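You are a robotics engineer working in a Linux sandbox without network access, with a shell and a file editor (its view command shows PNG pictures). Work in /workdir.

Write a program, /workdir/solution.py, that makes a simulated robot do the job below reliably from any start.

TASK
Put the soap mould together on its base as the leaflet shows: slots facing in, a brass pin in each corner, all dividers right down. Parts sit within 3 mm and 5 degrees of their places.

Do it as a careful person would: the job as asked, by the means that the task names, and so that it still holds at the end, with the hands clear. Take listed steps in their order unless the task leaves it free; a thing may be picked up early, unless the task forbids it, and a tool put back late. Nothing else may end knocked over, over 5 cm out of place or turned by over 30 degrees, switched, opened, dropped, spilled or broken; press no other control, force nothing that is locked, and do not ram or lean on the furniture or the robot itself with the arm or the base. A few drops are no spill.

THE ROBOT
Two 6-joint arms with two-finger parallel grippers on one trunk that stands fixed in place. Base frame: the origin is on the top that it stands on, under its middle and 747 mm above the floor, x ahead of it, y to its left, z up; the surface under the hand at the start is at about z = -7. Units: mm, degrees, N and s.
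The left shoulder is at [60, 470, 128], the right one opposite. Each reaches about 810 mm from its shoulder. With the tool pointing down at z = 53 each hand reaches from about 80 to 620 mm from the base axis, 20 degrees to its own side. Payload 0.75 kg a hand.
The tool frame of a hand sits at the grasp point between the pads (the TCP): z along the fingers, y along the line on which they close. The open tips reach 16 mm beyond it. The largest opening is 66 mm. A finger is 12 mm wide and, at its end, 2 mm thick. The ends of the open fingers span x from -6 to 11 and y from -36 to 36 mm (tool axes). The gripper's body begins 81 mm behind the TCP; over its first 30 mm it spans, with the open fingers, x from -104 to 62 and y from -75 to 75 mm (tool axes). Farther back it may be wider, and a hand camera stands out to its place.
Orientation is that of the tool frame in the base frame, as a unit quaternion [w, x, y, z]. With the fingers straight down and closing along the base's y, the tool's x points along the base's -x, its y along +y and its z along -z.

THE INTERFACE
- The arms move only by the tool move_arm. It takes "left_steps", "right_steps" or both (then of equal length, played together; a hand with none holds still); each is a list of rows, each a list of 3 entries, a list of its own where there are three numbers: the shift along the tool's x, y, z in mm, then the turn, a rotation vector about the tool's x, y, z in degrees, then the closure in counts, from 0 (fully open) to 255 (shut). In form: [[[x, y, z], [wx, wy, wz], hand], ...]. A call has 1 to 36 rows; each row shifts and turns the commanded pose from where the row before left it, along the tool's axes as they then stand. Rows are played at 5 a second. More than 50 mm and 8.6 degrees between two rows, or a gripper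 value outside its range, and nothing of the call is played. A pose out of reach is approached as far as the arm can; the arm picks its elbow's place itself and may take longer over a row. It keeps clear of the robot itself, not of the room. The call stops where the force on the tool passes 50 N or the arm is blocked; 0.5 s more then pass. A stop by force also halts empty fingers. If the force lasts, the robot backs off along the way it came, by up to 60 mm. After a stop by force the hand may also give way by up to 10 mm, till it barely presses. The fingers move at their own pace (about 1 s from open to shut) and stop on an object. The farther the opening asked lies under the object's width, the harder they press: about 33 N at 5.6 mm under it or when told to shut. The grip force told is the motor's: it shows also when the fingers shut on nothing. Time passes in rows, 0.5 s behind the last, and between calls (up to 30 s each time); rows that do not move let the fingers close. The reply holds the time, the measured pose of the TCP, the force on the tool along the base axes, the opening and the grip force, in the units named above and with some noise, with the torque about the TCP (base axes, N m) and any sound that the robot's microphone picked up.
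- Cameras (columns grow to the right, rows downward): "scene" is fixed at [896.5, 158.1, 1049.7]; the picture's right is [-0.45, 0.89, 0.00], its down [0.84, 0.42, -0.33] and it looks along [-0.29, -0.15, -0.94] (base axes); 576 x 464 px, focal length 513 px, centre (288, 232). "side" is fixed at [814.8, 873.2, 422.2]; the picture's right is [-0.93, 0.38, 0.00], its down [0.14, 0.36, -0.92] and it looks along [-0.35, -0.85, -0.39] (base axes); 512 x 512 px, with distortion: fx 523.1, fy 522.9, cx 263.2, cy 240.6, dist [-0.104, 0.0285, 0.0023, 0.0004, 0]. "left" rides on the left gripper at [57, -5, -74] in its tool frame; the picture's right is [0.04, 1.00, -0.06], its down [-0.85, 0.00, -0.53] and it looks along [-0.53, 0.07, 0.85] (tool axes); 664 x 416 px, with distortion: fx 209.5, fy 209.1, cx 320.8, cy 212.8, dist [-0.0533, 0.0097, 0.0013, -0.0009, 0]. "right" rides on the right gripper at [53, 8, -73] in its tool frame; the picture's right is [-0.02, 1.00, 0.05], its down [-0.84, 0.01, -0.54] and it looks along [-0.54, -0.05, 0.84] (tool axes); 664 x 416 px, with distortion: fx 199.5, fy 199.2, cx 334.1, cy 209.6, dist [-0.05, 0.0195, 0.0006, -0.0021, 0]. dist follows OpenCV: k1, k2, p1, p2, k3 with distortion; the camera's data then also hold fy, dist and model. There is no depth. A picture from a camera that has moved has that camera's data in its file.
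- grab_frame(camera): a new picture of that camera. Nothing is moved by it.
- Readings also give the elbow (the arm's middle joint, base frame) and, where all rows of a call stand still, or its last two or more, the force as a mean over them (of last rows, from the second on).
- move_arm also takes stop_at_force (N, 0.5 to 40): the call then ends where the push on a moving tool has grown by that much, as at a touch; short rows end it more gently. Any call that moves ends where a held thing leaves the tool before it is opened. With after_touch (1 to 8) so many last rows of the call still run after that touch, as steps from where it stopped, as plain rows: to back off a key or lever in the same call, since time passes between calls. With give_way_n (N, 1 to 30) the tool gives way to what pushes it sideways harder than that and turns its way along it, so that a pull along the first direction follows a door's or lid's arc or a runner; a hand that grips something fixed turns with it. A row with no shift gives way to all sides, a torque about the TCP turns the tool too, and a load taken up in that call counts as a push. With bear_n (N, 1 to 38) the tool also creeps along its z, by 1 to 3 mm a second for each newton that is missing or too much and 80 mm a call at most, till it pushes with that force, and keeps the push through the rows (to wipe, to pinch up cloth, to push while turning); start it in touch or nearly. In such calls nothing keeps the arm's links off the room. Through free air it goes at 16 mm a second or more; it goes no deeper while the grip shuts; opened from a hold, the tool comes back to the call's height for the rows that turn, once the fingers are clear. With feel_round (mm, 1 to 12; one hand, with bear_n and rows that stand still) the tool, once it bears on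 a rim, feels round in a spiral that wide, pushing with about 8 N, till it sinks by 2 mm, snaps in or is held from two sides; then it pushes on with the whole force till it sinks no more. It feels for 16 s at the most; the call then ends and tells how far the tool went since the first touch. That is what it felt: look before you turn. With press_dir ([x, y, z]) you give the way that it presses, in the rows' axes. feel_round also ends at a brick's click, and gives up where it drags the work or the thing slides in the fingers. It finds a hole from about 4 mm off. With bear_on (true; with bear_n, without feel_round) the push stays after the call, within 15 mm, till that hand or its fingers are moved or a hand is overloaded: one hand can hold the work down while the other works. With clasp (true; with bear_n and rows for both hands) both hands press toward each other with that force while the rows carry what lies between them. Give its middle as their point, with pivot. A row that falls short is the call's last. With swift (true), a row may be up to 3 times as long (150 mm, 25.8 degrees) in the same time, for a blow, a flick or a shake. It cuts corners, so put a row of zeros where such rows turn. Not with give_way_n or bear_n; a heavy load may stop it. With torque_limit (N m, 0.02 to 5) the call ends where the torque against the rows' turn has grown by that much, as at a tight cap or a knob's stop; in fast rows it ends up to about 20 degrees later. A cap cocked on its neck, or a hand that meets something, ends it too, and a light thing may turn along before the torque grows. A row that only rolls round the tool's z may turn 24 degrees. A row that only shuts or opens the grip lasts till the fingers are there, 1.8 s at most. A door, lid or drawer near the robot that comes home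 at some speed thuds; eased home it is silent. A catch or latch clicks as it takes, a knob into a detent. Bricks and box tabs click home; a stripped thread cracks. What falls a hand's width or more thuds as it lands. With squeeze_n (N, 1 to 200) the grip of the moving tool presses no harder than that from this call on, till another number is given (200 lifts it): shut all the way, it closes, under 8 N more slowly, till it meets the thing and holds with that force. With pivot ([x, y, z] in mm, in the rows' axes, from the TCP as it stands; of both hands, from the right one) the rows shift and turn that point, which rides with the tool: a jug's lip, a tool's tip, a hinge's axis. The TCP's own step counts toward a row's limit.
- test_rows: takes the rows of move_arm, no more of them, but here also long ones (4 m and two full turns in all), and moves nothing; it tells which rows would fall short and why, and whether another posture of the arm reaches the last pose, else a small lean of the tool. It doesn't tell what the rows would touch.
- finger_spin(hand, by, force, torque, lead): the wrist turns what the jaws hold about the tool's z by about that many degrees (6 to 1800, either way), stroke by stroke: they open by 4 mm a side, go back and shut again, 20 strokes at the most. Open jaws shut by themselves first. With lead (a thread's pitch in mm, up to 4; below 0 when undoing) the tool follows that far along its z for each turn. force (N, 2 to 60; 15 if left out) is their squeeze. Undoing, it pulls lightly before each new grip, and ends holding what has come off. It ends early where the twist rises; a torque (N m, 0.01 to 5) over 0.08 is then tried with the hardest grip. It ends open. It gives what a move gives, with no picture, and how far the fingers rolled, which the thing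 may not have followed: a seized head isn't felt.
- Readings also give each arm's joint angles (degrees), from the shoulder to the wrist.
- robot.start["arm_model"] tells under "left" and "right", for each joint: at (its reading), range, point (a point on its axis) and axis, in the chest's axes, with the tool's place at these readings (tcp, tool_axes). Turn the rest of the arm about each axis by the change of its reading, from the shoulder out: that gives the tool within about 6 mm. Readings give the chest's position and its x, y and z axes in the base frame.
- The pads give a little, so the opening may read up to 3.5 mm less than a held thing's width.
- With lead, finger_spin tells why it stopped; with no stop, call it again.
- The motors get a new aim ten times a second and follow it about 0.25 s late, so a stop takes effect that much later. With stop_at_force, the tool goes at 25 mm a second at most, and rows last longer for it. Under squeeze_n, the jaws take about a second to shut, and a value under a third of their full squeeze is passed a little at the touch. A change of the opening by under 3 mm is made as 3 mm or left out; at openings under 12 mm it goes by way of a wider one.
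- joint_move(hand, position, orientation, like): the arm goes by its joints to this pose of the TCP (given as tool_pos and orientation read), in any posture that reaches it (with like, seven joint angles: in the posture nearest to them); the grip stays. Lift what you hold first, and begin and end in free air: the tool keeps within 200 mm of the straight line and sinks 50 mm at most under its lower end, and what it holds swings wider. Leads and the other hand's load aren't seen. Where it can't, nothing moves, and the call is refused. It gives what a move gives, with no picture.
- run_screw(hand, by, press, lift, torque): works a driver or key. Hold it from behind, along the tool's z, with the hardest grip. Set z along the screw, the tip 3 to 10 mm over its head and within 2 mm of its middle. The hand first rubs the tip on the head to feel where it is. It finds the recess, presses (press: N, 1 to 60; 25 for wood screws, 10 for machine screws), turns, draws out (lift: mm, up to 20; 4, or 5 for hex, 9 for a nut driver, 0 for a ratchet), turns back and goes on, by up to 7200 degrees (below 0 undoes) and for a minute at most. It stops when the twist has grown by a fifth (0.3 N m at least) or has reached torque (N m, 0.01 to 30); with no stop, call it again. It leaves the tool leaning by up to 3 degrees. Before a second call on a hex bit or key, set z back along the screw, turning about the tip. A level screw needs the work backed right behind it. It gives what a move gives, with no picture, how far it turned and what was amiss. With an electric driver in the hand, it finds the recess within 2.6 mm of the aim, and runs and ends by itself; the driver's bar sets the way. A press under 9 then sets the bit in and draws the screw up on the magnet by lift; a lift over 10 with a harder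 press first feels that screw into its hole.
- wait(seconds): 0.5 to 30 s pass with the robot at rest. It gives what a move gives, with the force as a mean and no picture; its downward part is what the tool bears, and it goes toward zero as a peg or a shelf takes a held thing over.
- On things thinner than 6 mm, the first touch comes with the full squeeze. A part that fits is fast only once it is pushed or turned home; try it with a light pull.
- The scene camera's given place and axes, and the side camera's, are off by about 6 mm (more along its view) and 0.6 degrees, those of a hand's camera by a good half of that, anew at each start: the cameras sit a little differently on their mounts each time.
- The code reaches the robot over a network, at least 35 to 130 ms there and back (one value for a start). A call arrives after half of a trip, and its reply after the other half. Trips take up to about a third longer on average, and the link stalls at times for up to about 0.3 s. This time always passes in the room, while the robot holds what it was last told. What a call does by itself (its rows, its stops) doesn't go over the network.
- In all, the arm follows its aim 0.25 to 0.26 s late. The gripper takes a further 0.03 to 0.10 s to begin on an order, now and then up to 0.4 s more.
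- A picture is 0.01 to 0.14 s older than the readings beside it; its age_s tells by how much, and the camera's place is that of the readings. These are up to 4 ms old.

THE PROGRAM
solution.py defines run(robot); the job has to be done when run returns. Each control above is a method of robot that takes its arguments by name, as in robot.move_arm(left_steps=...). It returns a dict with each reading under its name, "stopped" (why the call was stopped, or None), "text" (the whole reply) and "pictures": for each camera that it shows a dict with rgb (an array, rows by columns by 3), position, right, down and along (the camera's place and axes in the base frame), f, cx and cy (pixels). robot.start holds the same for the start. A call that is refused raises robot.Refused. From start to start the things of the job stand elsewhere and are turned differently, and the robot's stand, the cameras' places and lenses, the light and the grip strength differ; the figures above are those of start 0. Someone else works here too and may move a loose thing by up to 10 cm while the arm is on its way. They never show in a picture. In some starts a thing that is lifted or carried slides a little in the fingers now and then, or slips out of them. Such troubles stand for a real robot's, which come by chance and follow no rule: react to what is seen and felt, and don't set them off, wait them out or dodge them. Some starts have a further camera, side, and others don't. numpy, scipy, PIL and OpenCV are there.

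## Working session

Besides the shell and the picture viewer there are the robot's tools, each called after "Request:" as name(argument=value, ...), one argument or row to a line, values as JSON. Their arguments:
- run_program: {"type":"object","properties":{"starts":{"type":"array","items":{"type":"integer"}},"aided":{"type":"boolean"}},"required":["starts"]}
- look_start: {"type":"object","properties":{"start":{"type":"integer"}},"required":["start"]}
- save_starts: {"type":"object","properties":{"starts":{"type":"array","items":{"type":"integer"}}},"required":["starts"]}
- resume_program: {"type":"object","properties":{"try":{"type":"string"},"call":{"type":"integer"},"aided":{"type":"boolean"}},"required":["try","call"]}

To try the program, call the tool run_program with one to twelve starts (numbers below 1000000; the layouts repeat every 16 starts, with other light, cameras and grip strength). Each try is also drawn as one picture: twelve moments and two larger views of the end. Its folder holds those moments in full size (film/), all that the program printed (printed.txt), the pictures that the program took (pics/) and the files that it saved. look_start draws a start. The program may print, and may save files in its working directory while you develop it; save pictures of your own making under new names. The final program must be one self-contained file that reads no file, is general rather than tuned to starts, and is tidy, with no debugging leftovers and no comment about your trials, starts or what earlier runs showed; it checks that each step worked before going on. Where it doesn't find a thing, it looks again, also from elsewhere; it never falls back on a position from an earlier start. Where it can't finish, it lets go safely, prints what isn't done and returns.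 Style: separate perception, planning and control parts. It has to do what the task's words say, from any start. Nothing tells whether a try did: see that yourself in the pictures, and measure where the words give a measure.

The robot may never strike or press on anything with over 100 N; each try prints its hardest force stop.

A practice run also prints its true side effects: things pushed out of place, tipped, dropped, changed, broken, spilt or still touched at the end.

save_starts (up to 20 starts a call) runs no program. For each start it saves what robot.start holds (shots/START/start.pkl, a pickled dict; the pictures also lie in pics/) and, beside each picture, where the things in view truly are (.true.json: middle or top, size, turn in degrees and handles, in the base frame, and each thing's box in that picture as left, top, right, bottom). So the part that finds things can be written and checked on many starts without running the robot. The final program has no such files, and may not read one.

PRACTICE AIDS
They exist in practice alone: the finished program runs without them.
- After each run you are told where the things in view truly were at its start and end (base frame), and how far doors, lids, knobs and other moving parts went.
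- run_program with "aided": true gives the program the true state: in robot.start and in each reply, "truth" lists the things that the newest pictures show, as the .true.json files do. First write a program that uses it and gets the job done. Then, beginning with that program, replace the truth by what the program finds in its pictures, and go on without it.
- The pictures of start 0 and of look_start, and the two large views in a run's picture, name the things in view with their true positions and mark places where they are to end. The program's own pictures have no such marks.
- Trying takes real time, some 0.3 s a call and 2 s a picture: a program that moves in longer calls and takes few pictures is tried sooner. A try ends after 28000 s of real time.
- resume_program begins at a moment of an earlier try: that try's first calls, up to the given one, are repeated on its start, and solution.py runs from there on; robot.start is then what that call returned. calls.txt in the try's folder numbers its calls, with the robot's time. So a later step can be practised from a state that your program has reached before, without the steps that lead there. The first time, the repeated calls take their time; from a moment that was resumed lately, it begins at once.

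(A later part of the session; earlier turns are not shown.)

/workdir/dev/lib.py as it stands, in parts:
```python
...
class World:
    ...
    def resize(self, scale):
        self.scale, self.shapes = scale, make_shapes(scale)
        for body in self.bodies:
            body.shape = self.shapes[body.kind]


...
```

```bash
cd /workdir; sed -n 76,100p runs/021_start24/log.txt | cut -c1-150; echo ...; grep -v ' \. aim' runs/021_start24/log.txt | awk '$1>=268 && $1<=445' | cut -c1-230
```

```text
 164   386    . aim [-0.0 -1.5 2.9] err [0.8 -2.0 4.8 -0.3 -0.5 -0.4]
 165   388    . aim [-0.5 -0.4 2.8] err [1.4 -3.0 4.8 -0.5 -0.5 -0.3]
 166   389    . aim [-0.8 1.4 -2.0] err [2.1 -4.8 10.0 -0.7 -1.1 -0.4]
 166   389     failed
 167   391   . aim [1.3 -3.5 14.9] err [1.0 1.6 -0.6 -0.1 -0.1 0.3]
 169   391   o026 ev 0.61 0.85 d [-0.0 0.2 0.0 -0.1 0.6 -0.2] r 2 4 rel [1.8 -2.1 14.2 -1.0 -0.6 0.1]
 169   391   ENTER [0.0 0.0] -1
 170   392    . aim [0.0 -1.6 10.9] err [-0.5 -0.3 -0.4 0.0 -0.1 0.1]
 172   392    o027 ev 0.57 0.86 d [0.0 -0.0 -0.1 0.2 0.0 -0.2] r 2 4 rel [-0.7 -2.4 10.7 -0.3 -0.0 0.1]
 173   395    . aim [0.0 -1.5 2.9] err [0.4 -1.4 5.1 -0.4 -0.4 0.0]
 174   396    . aim [-0.2 -0.8 3.0] err [0.7 -2.3 5.1 -0.4 -0.7 -0.1]
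 174   396     failed
 175   397   . aim [0.5 -3.1 14.9] err [0.8 0.3 -1.6 0.3 0.2 0.2]
 177   397   o028 ev 0.60 0.85 d [-0.1 -0.0 -0.1 -0.2 0.4 0.1] r 2 4 rel [1.0 -2.6 13.5 0.1 -0.0 0.2]
 177   397   ENTER [0.0 1.4] 1
 178   399    . aim [-0.0 -0.2 10.9] err [0.4 -2.3 1.4 -0.3 -0.0 -0.1]
 179   400    . aim [-0.0 -0.2 10.9] err [0.7 -0.6 0.4 -0.1 -0.3 -0.1]
 180   401    . aim [-0.0 -0.2 10.9] err [-0.4 1.0 0.2 0.1 0.1 0.1]
 181   403    . aim [-0.0 -0.2 10.9] err [1.1 0.6 1.7 -0.2 -0.4 0.3]
 183   403    o029 ev 0.60 0.85 d [0.1 0.0 -0.0 0.1 0.2 -0.2] r 2 4 rel [0.8 0.1 12.2 -0.6 -0.2 0.4]
 184   405    . aim [0.0 -0.2 10.9] err [-1.0 -0.8 -1.1 -0.0 0.0 -0.0]
 185   406    . aim [0.0 -0.2 10.9] err [-0.7 1.3 -2.7 0.4 0.5 -0.1]
 186   407    . aim [0.0 -0.2 10.9] err [0.1 -0.8 0.3 -0.2 -0.1 0.1]
 187   408    . aim [0.0 -0.2 10.9] err [-0.5 0.1 -0.3 -0.1 -0.1 0.0]
 189   408    o030 ev 0.53 0.83 d [-0.1 -0.0 0.1 -0.1 -0.0 0.2] r 2 4 rel [-0.3 -0.1 11.0 0.1 -0.1 0.0]
...
 269   481    o047 ev 0.56 0.78 d [-0.0 -0.1 -0.0 0.1 -0.0 0.0] r 2 5 rel [1.8 -3.4 10.9 0.0 -0.2 -0.2]
 272   486     failed
 275   488   o048 ev 0.62 0.76 d [-0.2 -0.0 -0.1 -0.2 0.2 -0.2] r 2 4 rel [2.5 -6.9 15.7 -0.7 -0.3 -0.1]
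 275   488   TROUBLE the long wall does not go in
 277   492 TAKE_STOCK
 280   504  FOLLOW_STANDS 
 280   504    moved ev 0.83 0.81 0.65
 286   523  FIND_MISSING 
 286   523  o049 missing []
 286   523   known: bb(481,147,16;0) wb(508,-174,3;0) pb(406,430,16;0) lw(292,633,211;45) lw(486,217,49;0) sw(514,-129,29;1) sw(520,-84,29;0) ld(509,-174,26;1) cd(369,419,36;0) cd(397,428,36;0) cd(433,446,37;0) cd(313,414,37;0) pp
 286   523 DELIVER left
 286   523  INSERT left seat(long wall 0,74)
 288   537   POST_WATCHER left seat(long wall 0,74)
 289   543     dist [151, 202] q [-59.3 26.2 93.3 55.3 46.2 -91.0]
 291   543   o050 ev 0.57 0.81 d [0.3 0.4 0.3 -0.5 0.5 -0.0] r 1 3 rel [0.5 -3.5 19.8 -0.6 0.2 0.6]
 291   543   ENTER [0.0 0.0] 1
 294   545    o051 ev 0.58 0.80 d [-0.1 -0.1 -0.1 0.2 -0.1 -0.1] r 1 3 rel [-0.2 -2.0 11.2 -0.3 0.1 0.1]
 298   548    o052 ev 0.78 0.75 d [0.0 -0.0 0.1 0.3 -0.2 -0.2] r 1 3 rel [0.4 -0.5 0.7 0.5 -0.1 -0.3]
 298   548   SINK
 300   554    press -4.00 moved [-0.0 0.5 -0.4]
 302   554    o053 ev 0.79 0.73 d [-0.1 -0.1 0.4 -0.7 0.0 0.0] r 1 3 rel [0.5 -0.3 0.6 -0.2 -0.2 -0.3]
 306   559   o054 ev 0.78 0.77 d [-0.0 -0.0 -0.3 -0.2 0.1 0.1] r 1 3 rel [0.6 -0.3 0.3 -0.4 -0.1 -0.1]
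 307   565 FETCH short wall
 307   565  PICK cost 2.7
 307   565   PICK right short wall@[519.7 -84.3 29.1] g(pad[-39.6 0.0 29.3] z[0.8 0.0 -0.6] x[0.6 -0.0 0.8] w15.1)
 311   584    o055 ev 0.79 0.76 d [0.1 0.5 0.1 -0.0 -0.4 0.0] r 2
 316   589    o056 ev 0.81 0.71 d [0.1 0.0 -0.0 0.0 -0.0 0.0] r 2
 318   593    TAKE short wall@[519.9 -83.8 29.2] g(pad[-39.6 0.0 29.3] z[0.8 0.0 -0.6] x[0.6 -0.0 0.8] w15.1)
 319   594      width 14.00 inhand [-0.3 -0.0 -0.1 0.0 -0.1 -0.0]
 321   597    o057 ev 0.51 0.72 d [0.7 -0.0 -0.4 -0.3 -0.4 0.1] r 2
 321   597 DELIVER right
 321   597  HAND_OVER right left [390.0 0.0 144.5]/100/0 g(pad[12.3 0.0 29.3] z[-0.5 0.0 -0.9] x[-0.9 0.0 0.5] w15.1)
 326   618   o058 ev 0.68 0.76 d [0.3 0.0 -0.5 -0.0 -0.4 -0.1] r 1 1
 330   622   o059 ev 0.68 0.74 d [-0.1 0.1 0.1 -0.1 0.1 -0.2] r 1 1
 333   627   TAKE short wall@[390.2 0.1 165.5] g(pad[12.3 0.0 29.3] z[-0.5 0.0 -0.9] x[-0.9 0.0 0.5] w15.1)
 334   628     width 14.00 inhand [-0.0 0.0 0.8 0.0 0.2 0.0]
 338   637   o060 ev 0.48 0.59 d [0.2 0.2 -0.1 0.2 -0.2 0.1] r 1
 338   637 DELIVER left
 338   637  INSERT left seat(short wall 121,0)
 339   645   POST_WATCHER left seat(short wall 121,0)
 340   651     dist [163, 317] q [-55.7 38.0 62.5 18.9 102.9 38.2]
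 342   651   o061 ev 0.59 0.79 d [0.8 -0.0 -0.3 0.4 -8.1 -0.1] r 1 3 rel [5.1 0.8 35.0 0.4 -8.5 0.4]
 342   651   ENTER [0.0 0.0] 1
 348   658    o062 ev 0.62 0.76 d [0.9 -0.1 -0.4 -0.6 -12.1 -0.2] r 0 3 rel [3.0 0.8 33.4 1.4 -9.3 -0.2]
 354   665    o063 ev 0.54 0.79 d [1.8 0.1 -0.5 -0.2 -13.5 0.0] r 0 3 rel [4.3 -3.2 22.9 -0.7 -10.5 -0.3]
 358   674    !! left hand out of reach, approached as far as the arm can: row 5 (row 5: joint 5 at its end (1 is at the shoulder); short by 4.0 mm and 1.0 degrees)
 360   674    o064 ev 0.69 0.63 d [-0.3 0.1 -0.5 0.6 7.0 -0.0] r 1 3
 366   682    o065 ev 0.69 0.64 d [-0.1 -0.0 -0.2 -0.3 4.8 0.2] r 1 3
 371   694     failed
 374   695   o066 ev 0.61 0.66 d [0.0 -0.0 -0.0 0.0 -0.0 0.0] r 1 3
 374   695   ENTER [0.0 0.0] -1
 380   702    o067 ev 0.69 0.64 d [-0.0 -0.0 -0.2 0.1 -0.0 0.1] r 0 3 rel [-3.2 -3.9 30.5 -0.1 -3.4 -1.2]
 386   708    o068 ev 0.64 0.63 d [-0.1 0.0 0.0 -0.0 0.1 -0.1] r 1 3 rel [-2.8 -11.3 23.8 -0.3 -3.5 1.1]
 392   715    o069 ev 0.62 0.65 d [0.0 0.1 0.2 -0.1 -0.0 -0.1] r 1 3
 398   723    o070 ev 0.62 0.62 d [0.1 -0.0 -0.3 -0.1 -0.1 -0.0] r 1 3
 405   748    o071 ev 0.54 0.72 d [-0.1 -0.1 -0.3 -0.0 -1.6 0.0] r 1 4
 405   748   SINK
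 407   757    press -4.00 moved [37.7 -32.4 14.1]
 409   757    o072 ev 0.52 0.52 d [-0.2 -0.0 0.9 -0.0 -0.7 0.7] r 1 5
 413   762   o073 ev 0.12 0.46 d [0.3 0.3 0.9 0.9 0.3 -0.1] r 1 5
 413   762   TROUBLE the short wall is not seen where it should be
 415   767 TAKE_STOCK
 418   777  FOLLOW_STANDS 
 418   777    moved base@[493.2 145.4 16.1] ev 0.74 0.91 0.64
 424   800  FIND_MISSING 
 424   800  o074 missing []
 424   800   known: bb(493,145,16;0) wb(508,-174,3;0) pb(406,430,16;0) lw(489,76,49;1) lw(497,215,49;0) sw(514,-130,29;0) sw(345,154,29;8) ld(508,-174,28;0) cd(369,419,36;0) cd(397,428,36;0) cd(433,446,37;0) cd(313,414,37;0) pp(49
 424   800 MAKE_READY
 424   800  BEST_POSE
 424   800    home [493.2 145.4 27.1]/177/0 target [454.4 155.1 27.1]/-178/0 [12.0 6.6]
 424   800   base [493.2 145.4 27.1]/177/0
 424   800 FETCH short wall
 424   800  PICK cost 0.5
 424   800   PICK left short wall@[345.1 154.0 28.6] g(pad[39.6 0.0 29.3] z[0.0 0.0 -1.0] x[-1.0 0.0 -0.0] w15.1)
 426   816    o075 ev 0.30 0.36 d [-2.3 2.2 -0.2 0.1 -0.3 -1.2] r 2
 428   817    o076 ev 0.29 0.35 d [-0.3 0.5 -0.0 -0.0 -0.0 -0.3] r 2
 430   820    TAKE short wall@[342.6 156.7 28.4] g(pad[39.6 0.0 29.3] z[0.0 0.0 -1.0] x[-1.0 0.0 -0.0] w15.1)
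 431   822      width 14.00 inhand [0.5 0.0 0.5 0.0 0.0 0.0]
 433   825    o077 ev 0.57 0.67 d [0.3 0.2 14.3 0.4 6.3 -0.3] r 2
 433   825 DELIVER left
 433   825  INSERT left seat(short wall 121,0)
 434   828   POST_WATCHER left seat(short wall 121,0)
 435   835     dist [156, 329] q [-46.7 22.1 81.2 -4.6 72.2 47.8]
 437   835   o078 ev 0.58 0.51 d [-0.1 0.0 0.0 1.1 0.1 -0.1] r 1 1 rel [-2.8 -3.0 34.2 -1.4 -0.1 0.0]
 437   835   ENTER [0.0 0.0] 1
 440   838    o079 ev 0.60 0.50 d [-0.1 0.0 0.0 0.1 0.1 0.0] r 1 1 rel [-2.4 -2.6 28.0 -0.1 2.7 -0.2]
 444   844     failed
```

```bash
cd /workdir; awk '$1>=186 && $1<=300' runs/021_start24/log.txt | grep -v '10.9\] err\|14.9\] err' | sed 's/ev .* rel/rel/' | cut -c1-120 | head -80; cat src/b_models.py | head -120
```

```text
 189   408    o030 rel [-0.3 -0.1 11.0 0.1 -0.1 0.0]
 190   411    . aim [0.0 -0.1 2.9] err [0.2 -0.6 3.2 -0.2 -0.4 -0.3]
 191   412    . aim [-0.1 -0.1 2.1] err [0.0 -0.7 3.8 -0.3 -0.3 -0.2]
 192   413    . aim [-0.0 0.6 -2.0] err [-1.0 -2.1 5.1 -0.4 -0.1 -0.2]
 192   413     failed
 195   415   o031 rel [0.2 1.6 13.9 -0.2 -1.3 -0.3]
 195   415   ENTER [0.0 -1.4] -1
 199   418    o032 rel [-0.8 -4.0 10.2 0.1 0.1 0.1]
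 202   420    o033 rel [0.7 -3.1 11.0 -0.2 -0.1 -0.0]
 203   422    . aim [0.0 -2.9 2.9] err [2.1 -1.6 5.5 -0.6 -0.4 -0.1]
 204   423    . aim [-1.1 -1.4 3.2] err [3.3 -2.8 5.4 -0.3 -0.8 -0.2]
 204   423     failed
 207   425   o034 rel [1.1 -3.5 14.0 -0.0 -0.4 -0.3]
 207   425   ENTER [1.4 0.0] 1
 211   428    o035 rel [1.3 -1.2 10.7 -0.1 -0.0 -0.3]
 212   430    . aim [1.4 -1.5 2.9] err [1.0 -0.4 3.8 0.3 -0.2 -0.3]
 213   431    . aim [0.1 -1.1 2.4] err [1.2 0.1 1.4 0.1 -0.3 -0.2]
 214   432    . aim [-0.1 -0.5 -2.0] err [1.7 -0.4 5.8 -0.1 -0.6 -0.1]
 214   432     failed
 217   434   o036 rel [1.2 -0.2 15.5 0.2 -2.2 -0.6]
 217   434   ENTER [-1.4 0.0] -1
 223   439    o037 rel [-1.3 -1.6 10.8 0.1 -0.1 0.0]
 224   441    . aim [-1.4 -1.5 2.9] err [1.3 -1.1 5.1 -0.5 -0.6 0.4]
 225   443    . aim [-1.4 -1.0 3.0] err [1.4 -2.0 5.0 -0.4 -0.6 0.2]
 225   443     failed
 228   444   o038 rel [0.6 -1.1 13.2 -0.3 -0.6 0.7]
 228   444   ENTER [0.0 0.0] 1
 231   446    o039 rel [-1.0 -1.8 11.3 0.0 0.2 -0.0]
 232   448    . aim [-0.0 -1.5 2.9] err [2.4 -1.5 5.0 -0.4 -0.4 -0.1]
 233   450    . aim [-1.1 -0.8 2.9] err [3.6 -2.1 5.0 -0.5 -0.6 -0.0]
 234   451    . aim [-1.9 0.8 -2.0] err [5.1 -4.2 10.3 -0.6 -1.3 -0.3]
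 234   451     failed
 237   452   o040 rel [2.7 -4.5 13.2 -0.5 -0.7 -0.3]
 237   452   ENTER [1.6 1.6] -1
 241   455    o041 rel [2.1 -0.2 11.3 -0.2 -0.2 -0.1]
 242   458    . aim [1.6 0.1 2.9] err [0.0 -1.0 0.9 -0.2 -0.3 -0.3]
 243   459    . aim [0.8 0.9 -2.0] err [1.6 -1.4 5.6 -0.4 -0.7 -0.2]
 243   459     failed
 246   461   o042 rel [3.7 -0.0 15.7 -0.3 -2.3 -0.3]
 246   461   ENTER [-1.6 -1.6] 1
 249   462    o043 rel [-1.0 -3.8 10.3 -0.0 -0.0 -0.1]
 250   465    . aim [-1.6 -3.1 2.9] err [1.7 -2.0 5.4 -0.5 -0.6 -0.3]
 251   466    . aim [-1.8 -1.3 3.1] err [2.0 -3.7 5.1 -0.4 -0.8 -0.3]
 251   466     failed
 254   467   o044 rel [0.4 -2.9 12.9 -0.3 -0.7 -0.3]
 254   467   ENTER [-1.6 1.6] -1
 259   472    o045 rel [-1.7 -0.2 10.7 -0.0 0.1 0.1]
 260   474    . aim [-1.6 0.1 2.9] err [0.8 -1.1 4.2 -0.3 -0.2 -0.1]
 261   475    . aim [-1.2 0.0 2.6] err [0.1 -0.1 1.5 0.1 -0.2 -0.1]
 262   477    . aim [-0.9 0.5 -2.0] err [0.0 -1.3 5.1 0.1 -0.4 -0.0]
 262   477     failed
 265   478   o046 rel [1.7 1.4 15.5 0.2 -1.8 -0.1]
 265   478   ENTER [1.6 -1.6] 1
 269   481    o047 rel [1.8 -3.4 10.9 0.0 -0.2 -0.2]
 270   483    . aim [1.6 -3.1 2.9] err [1.0 0.0 5.0 0.1 -0.3 -0.1]
 271   485    . aim [0.2 -2.4 3.0] err [2.1 -1.0 4.9 -0.0 -0.3 -0.1]
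 272   486    . aim [-0.4 -0.8 -2.0] err [3.7 -4.2 10.2 -0.4 -1.0 -0.4]
 272   486     failed
 275   488   o048 rel [2.5 -6.9 15.7 -0.7 -0.3 -0.1]
 275   488   TROUBLE the long wall does not go in
 276   490 . aim [2.5 -6.9 55.7] err [-0.6 -0.1 -0.5 -0.0 0.3 0.1]
 277   492 TAKE_STOCK
 280   504  FOLLOW_STANDS 
 280   504    moved ev 0.83 0.81 0.65
 286   523  FIND_MISSING 
 286   523  o049 missing []
 286   523   known: bb(481,147,16;0) wb(508,-174,3;0) pb(406,430,16;0) lw(292,633,211;45) lw(486,217,49;0) sw(514,-129,2
 286   523 DELIVER left
 286   523  INSERT left seat(long wall 0,74)
 288   537   POST_WATCHER left seat(long wall 0,74)
 289   543     dist [151, 202] q [-59.3 26.2 93.3 55.3 46.2 -91.0]
 291   543   o050 rel [0.5 -3.5 19.8 -0.6 0.2 0.6]
 291   543   ENTER [0.0 0.0] 1
 294   545    o051 rel [-0.2 -2.0 11.2 -0.3 0.1 0.1]
 295   547    . aim [0.0 -1.5 2.9] err [0.7 0.7 1.0 -0.0 -0.0 -0.0]
 296   548    . aim [-0.4 -0.9 -2.0] err [0.1 -0.0 2.6 0.1 -0.0 -0.2]
 298   548    o052 rel [0.4 -0.5 0.7 0.5 -0.1 -0.3]
 298   548   SINK
 299   550    . aim [-0.1 -0.5 -3.0] err [0.8 -0.0 3.7 0.4 -0.3 -0.3]
 300   554    press -4.00 moved [-0.0 0.5 -0.4]

# ======================================================================================================
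# Models: the mould's parts at their nominal size, the hand and the arm
# ======================================================================================================

BASE, WALL_BOARD, PIN_BOARD, LEAFLET = 'base', 'wall board', 'pin board', 'leaflet'
LONG_WALL, SHORT_WALL, PIN = 'long wall', 'short wall', 'pin'
LONG_DIVIDER, CROSS_DIVIDER = 'long divider', 'cross divider'
WALLS, DIVIDERS = (LONG_WALL, SHORT_WALL), (LONG_DIVIDER, CROSS_DIVIDER)

# A part's frame lies under its middle, x along it and z up; a wall's slots face +y.
# The frames of the base and the boards lie on the face that the walls stand on.
THICKNESS = {BASE: 32.7, WALL_BOARD: 12.0, PIN_BOARD: 12.0, LEAFLET: 0.0}
SLOTS = 45.2 * np.array([-1.5, -0.5, 0.5, 1.5])
WALL_TOP, LUG_TOP, LINER_TOP = 46.0, 22.5, 5.0
PIN_NECK, PIN_TOP, HEAD_RADIUS = 57.3, 71.0, 9.1
HEAD_MIDDLE = (PIN_NECK + PIN_TOP) / 2
LEAFLET_SLOPE = 63.0
PIN_STOCK = np.array([(95, y, 0.5) for y in (-75, -25, 25, 75)])

# Half the length, half the thickness and the height of each flat part's top face.
SLABS = {LONG_WALL: (112.7, 8, WALL_TOP), SHORT_WALL: (82, 8, WALL_TOP),
         LONG_DIVIDER: (116.2, 2, 40.7), CROSS_DIVIDER: (69.4, 2, 40.5)}

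# The places of the parts on the base, as x, y, z and heading, in the leaflet's order.
SEATS = {
    LONG_WALL: [(0, -74, 0.5, 0), (0, 74, 0.5, 180)],
    SHORT_WALL: [(121, 0, 0.8, 90), (-121, 0, 0.8, -90)],
    PIN: [(x, y, WALL_TOP + 1.7 - PIN_NECK, 0) for x in (-121, 121) for y in (-74, 74)],
    LONG_DIVIDER: [(0, 0, LINER_TOP + 0.5, 0)],
    CROSS_DIVIDER: [(x, 0, LINER_TOP + 1, 90) for x in SLOTS],
}

# How far over its place a part first meets what guides it, and the kind of part that this guide is.
ENTRY = {LONG_WALL: 7.3, SHORT_WALL: LUG_TOP, PIN: 55.0, LONG_DIVIDER: 41.0, CROSS_DIVIDER: 40.5}
GUIDE = {LONG_WALL: None, SHORT_WALL: LONG_WALL, PIN: SHORT_WALL, LONG_DIVIDER: SHORT_WALL, CROSS_DIVIDER: LONG_WALL}


def hole(x, y, z):
    return cone(x, y, (z - 1, z + 0.05), (3.7, 3.7), HOLE, 12)


def comb(half, slots, y, z, mouth, material):
    """The teeth that remain between upright slots with flared mouths."""
    teeth = []
    for a, b in itertools.pairwise([None, *slots, None]):
        left = [(-half, z[1]), (-half, z[0])] if a is None else [
            (a + 4.5, z[1]), (a + 2.6, z[1] - mouth), (a + 2.6, z[0])]
        right = [(half, z[0]), (half, z[1])] if b is None else [
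            (b - 2.6, z[0]), (b - 2.6, z[1] - mouth), (b - 4.5, z[1])]
        teeth.append(prism(left + right, 'y', *y, material))
    return teeth


def wall_solids(body, end, slots, lug):
    solids = [box((-body, body), (-8, 4), (0, WALL_TOP), WOOD)] + comb(body, slots, (4, 8), (0, WALL_TOP), 6, WOOD)
    for k in (1, -1):
        solids += [box((k * body, k * end), (-8, 8), lug, WOOD), hole(k * (end - 8), 0, lug[1])]
    return solids


def base_solids():
    solids = [box((-150, 150), (-100, 100), (2 - THICKNESS[BASE], 0), RED),
              box((-112.5, 112.5), (-65.5, 65.5), (-1, LINER_TOP), WHITE)]
    for k in (1, -1):
        for axis, foot, half in (('x', 83, 141), ('y', 130, 86)):
            rim = [(k * foot, 0), (k * (foot + 11), 0), (k * (foot + 11), 7.3), (k * (foot + 3), 7.3)]
            solids.append(prism(rim, axis, -half, half, RED))
    return solids + [hole(x, y, 0) for x, y, _, _ in SEATS[PIN]]


def leaflet_solids():
    """An A3 sheet that leans back from its foot edge, which runs along x."""
    depth, height = 297 * np.cos(np.radians(LEAFLET_SLOPE)), 297 * np.sin(np.radians(LEAFLET_SLOPE))
    return [prism([(a * depth, a * height), (a * depth + 3, a * height), (b * depth + 3, b * height),
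                   (b * depth, b * height)], 'x', -210, 210, PAPER)
            for a, b in itertools.pairwise(np.linspace(0, 1, 15))]


class PinShape(Shape):
    """A pin. Seen from above, only its cap shows, as its sides then mirror what is behind them."""

    def __init__(self, scale):
        rings = [(0, 1.2), (4, 2.8), (PIN_NECK, 2.8), (PIN_NECK, HEAD_RADIUS), (69.4, HEAD_RADIUS), (PIN_TOP, 7.5)]
        solids = [cone(0, 0, (a, b), (r, s), BRASS) for (a, r), (b, s) in itertools.pairwise(rings) if b > a]
        super().__init__(solids, scale)
        self.cap = Shape(solids[-1:], scale)

    def seen_from(self, eye):
        return self.cap if angle_between(eye - self.cap.centre, UP) < 39 else self


def make_shapes(scale):
    tab = [(-20, 40.5), (20, 40.5), (20, 54.5), (16, 58.5), (-16, 58.5), (-20, 54.5)]
    solids = {
        BASE: base_solids(),
        WALL_BOARD: [box((-135, 135), (-115, 115), (-10.5, 0), BLUE)],
        PIN_BOARD: [box((-125, 125), (-95, 95), (-10.5, 0), BLUE), box((82, 108), (-90, 90), (0, 28.5), BLUE)]
        + [hole(x, y, 28.5) for x, y, _ in PIN_STOCK]
        + [box((x + 3 * k, x + 8 * k), (y - 6, y + 6), (0, 14), BLUE)
           for x, y, k in itertools.product((-100, -55, -10, 35), (-47, 47), (1, -1))],
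        LONG_WALL: wall_solids(112.7, 129, SLOTS, (0, LUG_TOP)),
        SHORT_WALL: wall_solids(65.6, 82, [0], (LUG_TOP + 1, WALL_TOP)),
        LONG_DIVIDER: [box((-116.2, 116.2), (-2, 2), (0, 19.5), WHITE)]
        + comb(116.2, SLOTS, (-2, 2), (19.5, 40.7), 4.3, WHITE),
        CROSS_DIVIDER: [box((k * 2.9, k * 69.4), (-2, 2), (0, 20), WHITE) for k in (1, -1)]
        + [box((-69.4, 69.4), (-2, 2), (20, 40.5), WHITE), prism(tab, 'y', -2, 2, WHITE)],
    }
    return {LEAFLET: Shape(leaflet_solids()), PIN: PinShape(scale)} | {kind: Shape(s, scale) for kind, s in solids.items()}


FULL_OPENING = 66.0
FINGERTIP = 14.5
PAD = np.array([3.4, 0.0, 8.5])
POINTING_DOWN = turn('y', 180)

# Balls (x, y, z, radius) that together cover a hand.
HAND_BALLS = np.array([(3.4, 0, 9, 7), (2, 0, -3, 11), (1, 0, -20, 17), (0, 0, -42, 30), (0, 0, -68, 36),
                       (0, 52, -93, 28), (0, -52, -93, 28), (0, 0, -105, 42), (54, 0, -84, 25), (-55, 0, -115, 34),
                       (-92, 0, -112, 28), (0, 0, -145, 44), (0, 0, -195, 44)])
```

```bash
cd /workdir; awk '$1>=385 && $1<=520' runs/021_start29/log.txt | grep -v '6[0-9].[0-9]\] err' | cut -c1-150 | head -60; echo ...;  awk '$1>=760 && $1<=1010' runs/021_start29/log.txt | grep -E 'INSERT|ENTER|PICK |SINK|HAND_OVER' | cut -c1-150
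```

```text
 385   720    o069 ev 0.98 0.93 d [-0.9 -0.1 0.1 0.1 0.7 0.2] r 0
 385   720 DELIVER left
 385   720  HAND_OVER left right [384.7 29.3 145.0]/40/55 g(pad[0.0 0.0 66.0] z[0.0 0.0 -1.0] x[-1.0 0.0 -0.0] w18.7)
 389   731   o070 ev 0.61 0.65 d [-1.3 -0.2 0.0 0.1 0.7 -0.1] r 1 1
 392   732   o071 ev 0.67 0.68 d [0.0 -0.0 0.6 0.2 -0.3 0.1] r 1 1
 393   734   TAKE pin@[391.3 -2.5 165.7] g(pad[0.0 0.0 66.0] z[0.0 0.0 -1.0] x[-1.0 0.0 -0.0] w18.7)
 394   736     width 16.90 inhand [0.8 0.0 0.7 0.0 0.3 0.0]
 398   745   o072 ev 0.60 0.65 d [3.3 -0.4 -2.5 -0.0 -31.7 -0.0] r 1
 398   745 DELIVER right
 398   745  INSERT right seat(pin 121,74)
 399   753   POST_WATCHER right seat(pin 121,74)
 400   758     dist [231, 237] q [54.9 -3.7 113.7 -18.3 42.0 -145.8]
 402   758   o073 ev 0.61 0.68 d [-2.7 0.2 8.0 -1.0 31.1 0.1] r 1 3
 402   758   ENTER [0.0 0.0] 1
 405   764    o074 ev 0.61 0.61 d [0.3 0.0 -0.7 0.0 0.5 -0.1] r 1 3 rel [0.2 -1.0 59.4 -0.6 0.3 0.0]
 408   766    o075 ev 0.61 0.62 d [0.2 -0.0 -0.2 -0.6 -0.2 -0.1] r 1 3 rel [0.2 1.2 60.5 0.7 0.3 0.0]
 409   768    . aim [0.4 0.4 52.6] err [0.0 -0.6 2.7 0.0 -0.1 0.3]
 410   770    . aim [0.4 0.7 49.4] err [-0.7 -0.9 2.7 -0.1 0.1 0.3]
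 411   771    . aim [0.8 0.9 43.6] err [-0.5 -0.1 2.6 -0.1 0.2 0.2]
 413   771    o076 ev 0.54 0.60 d [0.2 -0.1 -0.3 0.1 0.1 -0.1] r 2 6 rel [0.2 0.7 46.0 -0.2 0.1 -0.0]
 413   771   SINK
 414   772    . aim [0.3 0.1 40.6] err [-0.6 -0.2 4.8 -0.3 0.3 0.4]
 415   774    . aim [0.7 -0.6 53.4] err [0.6 0.8 -2.3 0.3 -0.2 0.3]
 416   775    . aim [0.7 -0.6 51.1] err [0.3 0.2 1.0 0.1 -0.1 0.3]
 418   775    o077 ev 0.69 0.57 d [0.2 0.1 -0.2 -0.1 0.1 -0.2] r 2 6 rel [0.7 -0.2 52.0 0.1 0.1 -0.0]
 419   777    . aim [1.2 -0.7 46.5] err [-0.5 0.5 1.8 -0.1 0.2 0.4]
 420   778    . aim [0.2 -0.3 41.0] err [0.1 -0.2 6.0 -0.3 0.0 0.5]
 421   780    . aim [1.4 -0.6 56.0] err [-0.1 0.2 0.2 -0.0 -0.1 -0.0]
 422   781    . aim [1.4 -0.6 56.2] err [-0.7 -1.1 1.7 -0.4 0.1 -0.0]
 424   781    o078 ev 0.66 0.66 d [0.3 0.0 -0.2 0.3 -0.7 -0.1] r 2 5 rel [1.5 -1.4 58.1 -0.1 -0.6 -0.0]
 424   781     failed
 427   783   o079 ev 0.66 0.60 d [0.1 0.1 -0.2 -0.2 0.1 -0.1] r 2 5 rel [1.1 -1.3 64.8 0.1 -0.4 -0.0]
 427   783   ENTER [0.0 0.0] -1
 432   787    o080 ev 0.64 0.62 d [-0.2 0.0 0.2 -0.6 0.3 -0.1] r 2 5 rel [0.5 0.2 60.0 0.2 0.4 -0.0]
 433   789    . aim [0.6 -0.6 52.6] err [-0.5 0.5 -0.1 0.1 0.1 -0.0]
 434   790    . aim [0.8 -0.9 48.0] err [-0.5 0.9 0.9 -0.0 0.1 0.2]
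 435   791    . aim [0.9 -1.2 43.6] err [-0.4 1.0 1.2 -0.2 0.1 0.4]
 437   791    o081 ev 0.58 0.58 d [-0.1 -0.2 0.0 0.1 -0.8 -0.1] r 2 7 rel [1.4 0.4 44.7 0.3 -0.5 -0.0]
 437   791   SINK
 438   793    . aim [0.3 -0.6 38.7] err [-0.2 0.4 -0.0 0.0 -0.1 0.4]
 439   794    . aim [0.1 -0.3 32.8] err [-0.2 0.1 1.8 -0.1 0.1 0.4]
 440   796    . aim [0.1 -0.1 26.8] err [-0.2 -0.2 4.9 -0.2 0.2 0.7]
 441   797    . aim [0.0 0.0 39.7] err [1.6 1.2 -1.2 0.1 -0.2 0.3]
 442   798    . aim [0.0 -0.0 38.5] err [0.7 0.6 0.6 0.0 -0.0 0.3]
 444   798    o082 ev 0.55 0.56 d [0.3 0.0 -0.5 0.1 -0.4 -0.1] r 3 10 rel [1.0 0.9 39.1 0.1 -0.4 0.0]
 445   800    . aim [-0.4 -0.3 33.8] err [0.1 0.4 4.3 -0.1 -0.1 0.5]
 446   802    . aim [-0.1 -0.3 28.6] err [0.2 0.3 2.9 -0.2 0.2 0.5]
 447   803    . aim [-0.1 -0.2 23.3] err [-0.0 0.0 5.1 -0.4 0.2 0.6]
 448   804    . aim [-0.0 -0.0 18.1] err [0.1 -0.4 6.1 -0.5 0.2 0.7]
 449   806    . aim [0.0 -0.0 33.2] err [0.1 1.4 -0.7 0.2 0.2 0.5]
 450   807    . aim [0.0 -0.0 32.4] err [0.3 1.3 0.9 0.3 0.2 0.5]
 452   807    o083 ev 0.53 0.56 d [0.7 0.0 -0.5 0.0 -0.5 -0.1] r 4 10 rel [0.5 1.4 33.7 0.6 -0.2 -0.0]
 453   809    . aim [-0.2 0.7 28.4] err [-0.1 -0.6 4.2 -0.2 0.1 0.1]
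 454   811    . aim [0.0 1.6 23.2] err [0.1 -1.2 4.4 -0.4 0.2 0.3]
 455   812    . aim [-0.1 2.1 18.0] err [0.4 -1.9 5.2 -0.4 0.2 0.7]
 456   813    . aim [-0.3 2.5 12.7] err [-0.4 -2.5 6.1 -0.8 0.3 0.6]
 457   815    . aim [0.2 3.0 7.5] err [-1.3 -2.9 9.4 -0.9 0.4 0.7]
 458   816    . aim [-0.0 0.0 26.9] err [0.1 1.8 -3.1 0.4 -0.1 0.5]
 459   818    . aim [-0.0 0.0 23.8] err [0.1 1.2 -0.1 0.1 -0.0 0.5]
 461   818    o084 ev 0.50 0.64 d [-0.1 0.1 0.1 0.1 -0.4 -0.0] r 4 13 rel [0.7 1.0 23.8 0.4 -0.4 -0.0]
...
 797  1219   ENTER [0.0 0.0] -1
 806  1227   ENTER [0.0 1.4] 1
 818  1238   ENTER [0.0 -1.4] -1
 833  1251   ENTER [1.4 0.0] 1
 849  1265   ENTER [-1.4 0.0] -1
 859  1274   ENTER [0.0 0.0] 1
 868  1282   ENTER [1.6 1.6] -1
 877  1289   ENTER [-1.6 -1.6] 1
 889  1301   ENTER [-1.6 1.6] -1
 897  1307   SINK
 919  1340  PICK cost 2.7
 919  1340   PICK left pin@[648.9 188.8 47.1] g(pad[0.0 0.0 66.0] z[0.8 0.0 -0.6] x[-0.6 0.0 -0.8] w18.7)
 932  1366  INSERT left seat(pin 121,74)
 936  1378   ENTER [0.0 0.0] 1
 951  1391   SINK
 967  1415  PICK cost 0.0
 967  1415   PICK right long divider@[458.9 -351.6 30.8] g(pad[0.0 0.0 29.8] z[0.2 0.0 -1.0] x[1.0 -0.0 0.2] w4.1)
 982  1441  INSERT right seat(long divider 0,0)
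 986  1455   ENTER [0.0 0.0] 1
1003  1471   SINK
```

```bash
cd /workdir; awk '$1>=461 && $1<=800' runs/021_start29/log.txt | grep -v '\. aim' | sed 's/ d \[[^]]*\]//' | cut -c1-130 | awk 'NR<28 || NR>92'; python - <<'E'
import cv2,numpy as np
ims=[cv2.resize(cv2.imread(f'runs/021_start29/o{n:03d}.jpg'),None,fx=.6,fy=.6,interpolation=cv2.INTER_AREA) for n in (75,84)]
cv2.imwrite('v/a.png',np.vstack(ims))
E
```

```text
 461   818    o084 ev 0.50 0.64 r 4 13 rel [0.7 1.0 23.8 0.4 -0.4 -0.0]
 468   825    o085 ev 0.47 0.53 r 4 16 rel [0.7 1.6 25.4 1.0 -0.7 0.0]
 476   835    o086 ev 0.50 0.52 r 4 16 rel [0.8 1.0 20.8 0.1 -0.2 0.0]
 484   844    o087 ev 0.50 0.56 r 4 17 rel [0.6 1.7 19.8 0.8 -0.6 0.0]
 488   851     failed
 491   854   o088 ev 0.58 0.57 r 3 17 rel [-1.5 1.2 63.2 0.3 0.8 -0.0]
 491   854   ENTER [0.0 1.4] 1
 497   859    o089 ev 0.51 0.60 r 4 16 rel [-0.6 3.1 60.2 0.1 0.8 0.0]
 500   860    o090 ev 0.46 0.56 r 4 16 rel [0.2 3.1 59.9 0.4 0.2 0.0]
 503   862    o091 ev 0.52 0.59 r 4 16 rel [-0.2 3.3 60.0 0.6 0.1 0.0]
 506   864    o092 ev 0.58 0.59 r 4 16 rel [0.1 2.8 60.4 0.5 -0.0 -0.0]
 509   869     failed
 512   870   o093 ev 0.57 0.56 r 4 16 rel [1.8 2.9 63.7 0.8 -0.9 0.0]
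 512   870   ENTER [0.0 -1.4] -1
 515   872    o094 ev 0.49 0.59 r 4 16 rel [-0.3 -1.1 61.4 0.0 0.1 -0.0]
 518   876     failed
 521   878   o095 ev 0.46 0.60 r 4 16 rel [0.7 -0.0 63.9 -0.1 -0.1 0.0]
 521   878   ENTER [1.4 0.0] 1
 525   880    o096 ev 0.46 0.58 r 5 16 rel [1.3 1.0 60.4 0.0 0.8 0.0]
 528   886     failed
 531   887   o097 ev 0.48 0.55 r 5 16 rel [2.9 2.1 62.8 1.2 -1.2 0.0]
 531   887   ENTER [-1.4 0.0] -1
 537   892    o098 ev 0.44 0.58 r 5 16 rel [0.3 0.9 60.5 0.4 -0.2 0.0]
 540   894    o099 ev 0.48 0.60 r 5 16 rel [-1.0 0.2 61.2 0.1 0.2 -0.0]
 543   899     failed
 546   900   o100 ev 0.49 0.58 r 5 16 rel [-0.7 0.2 64.7 0.8 -0.5 0.0]
 546   900   ENTER [0.0 0.0] 1
```

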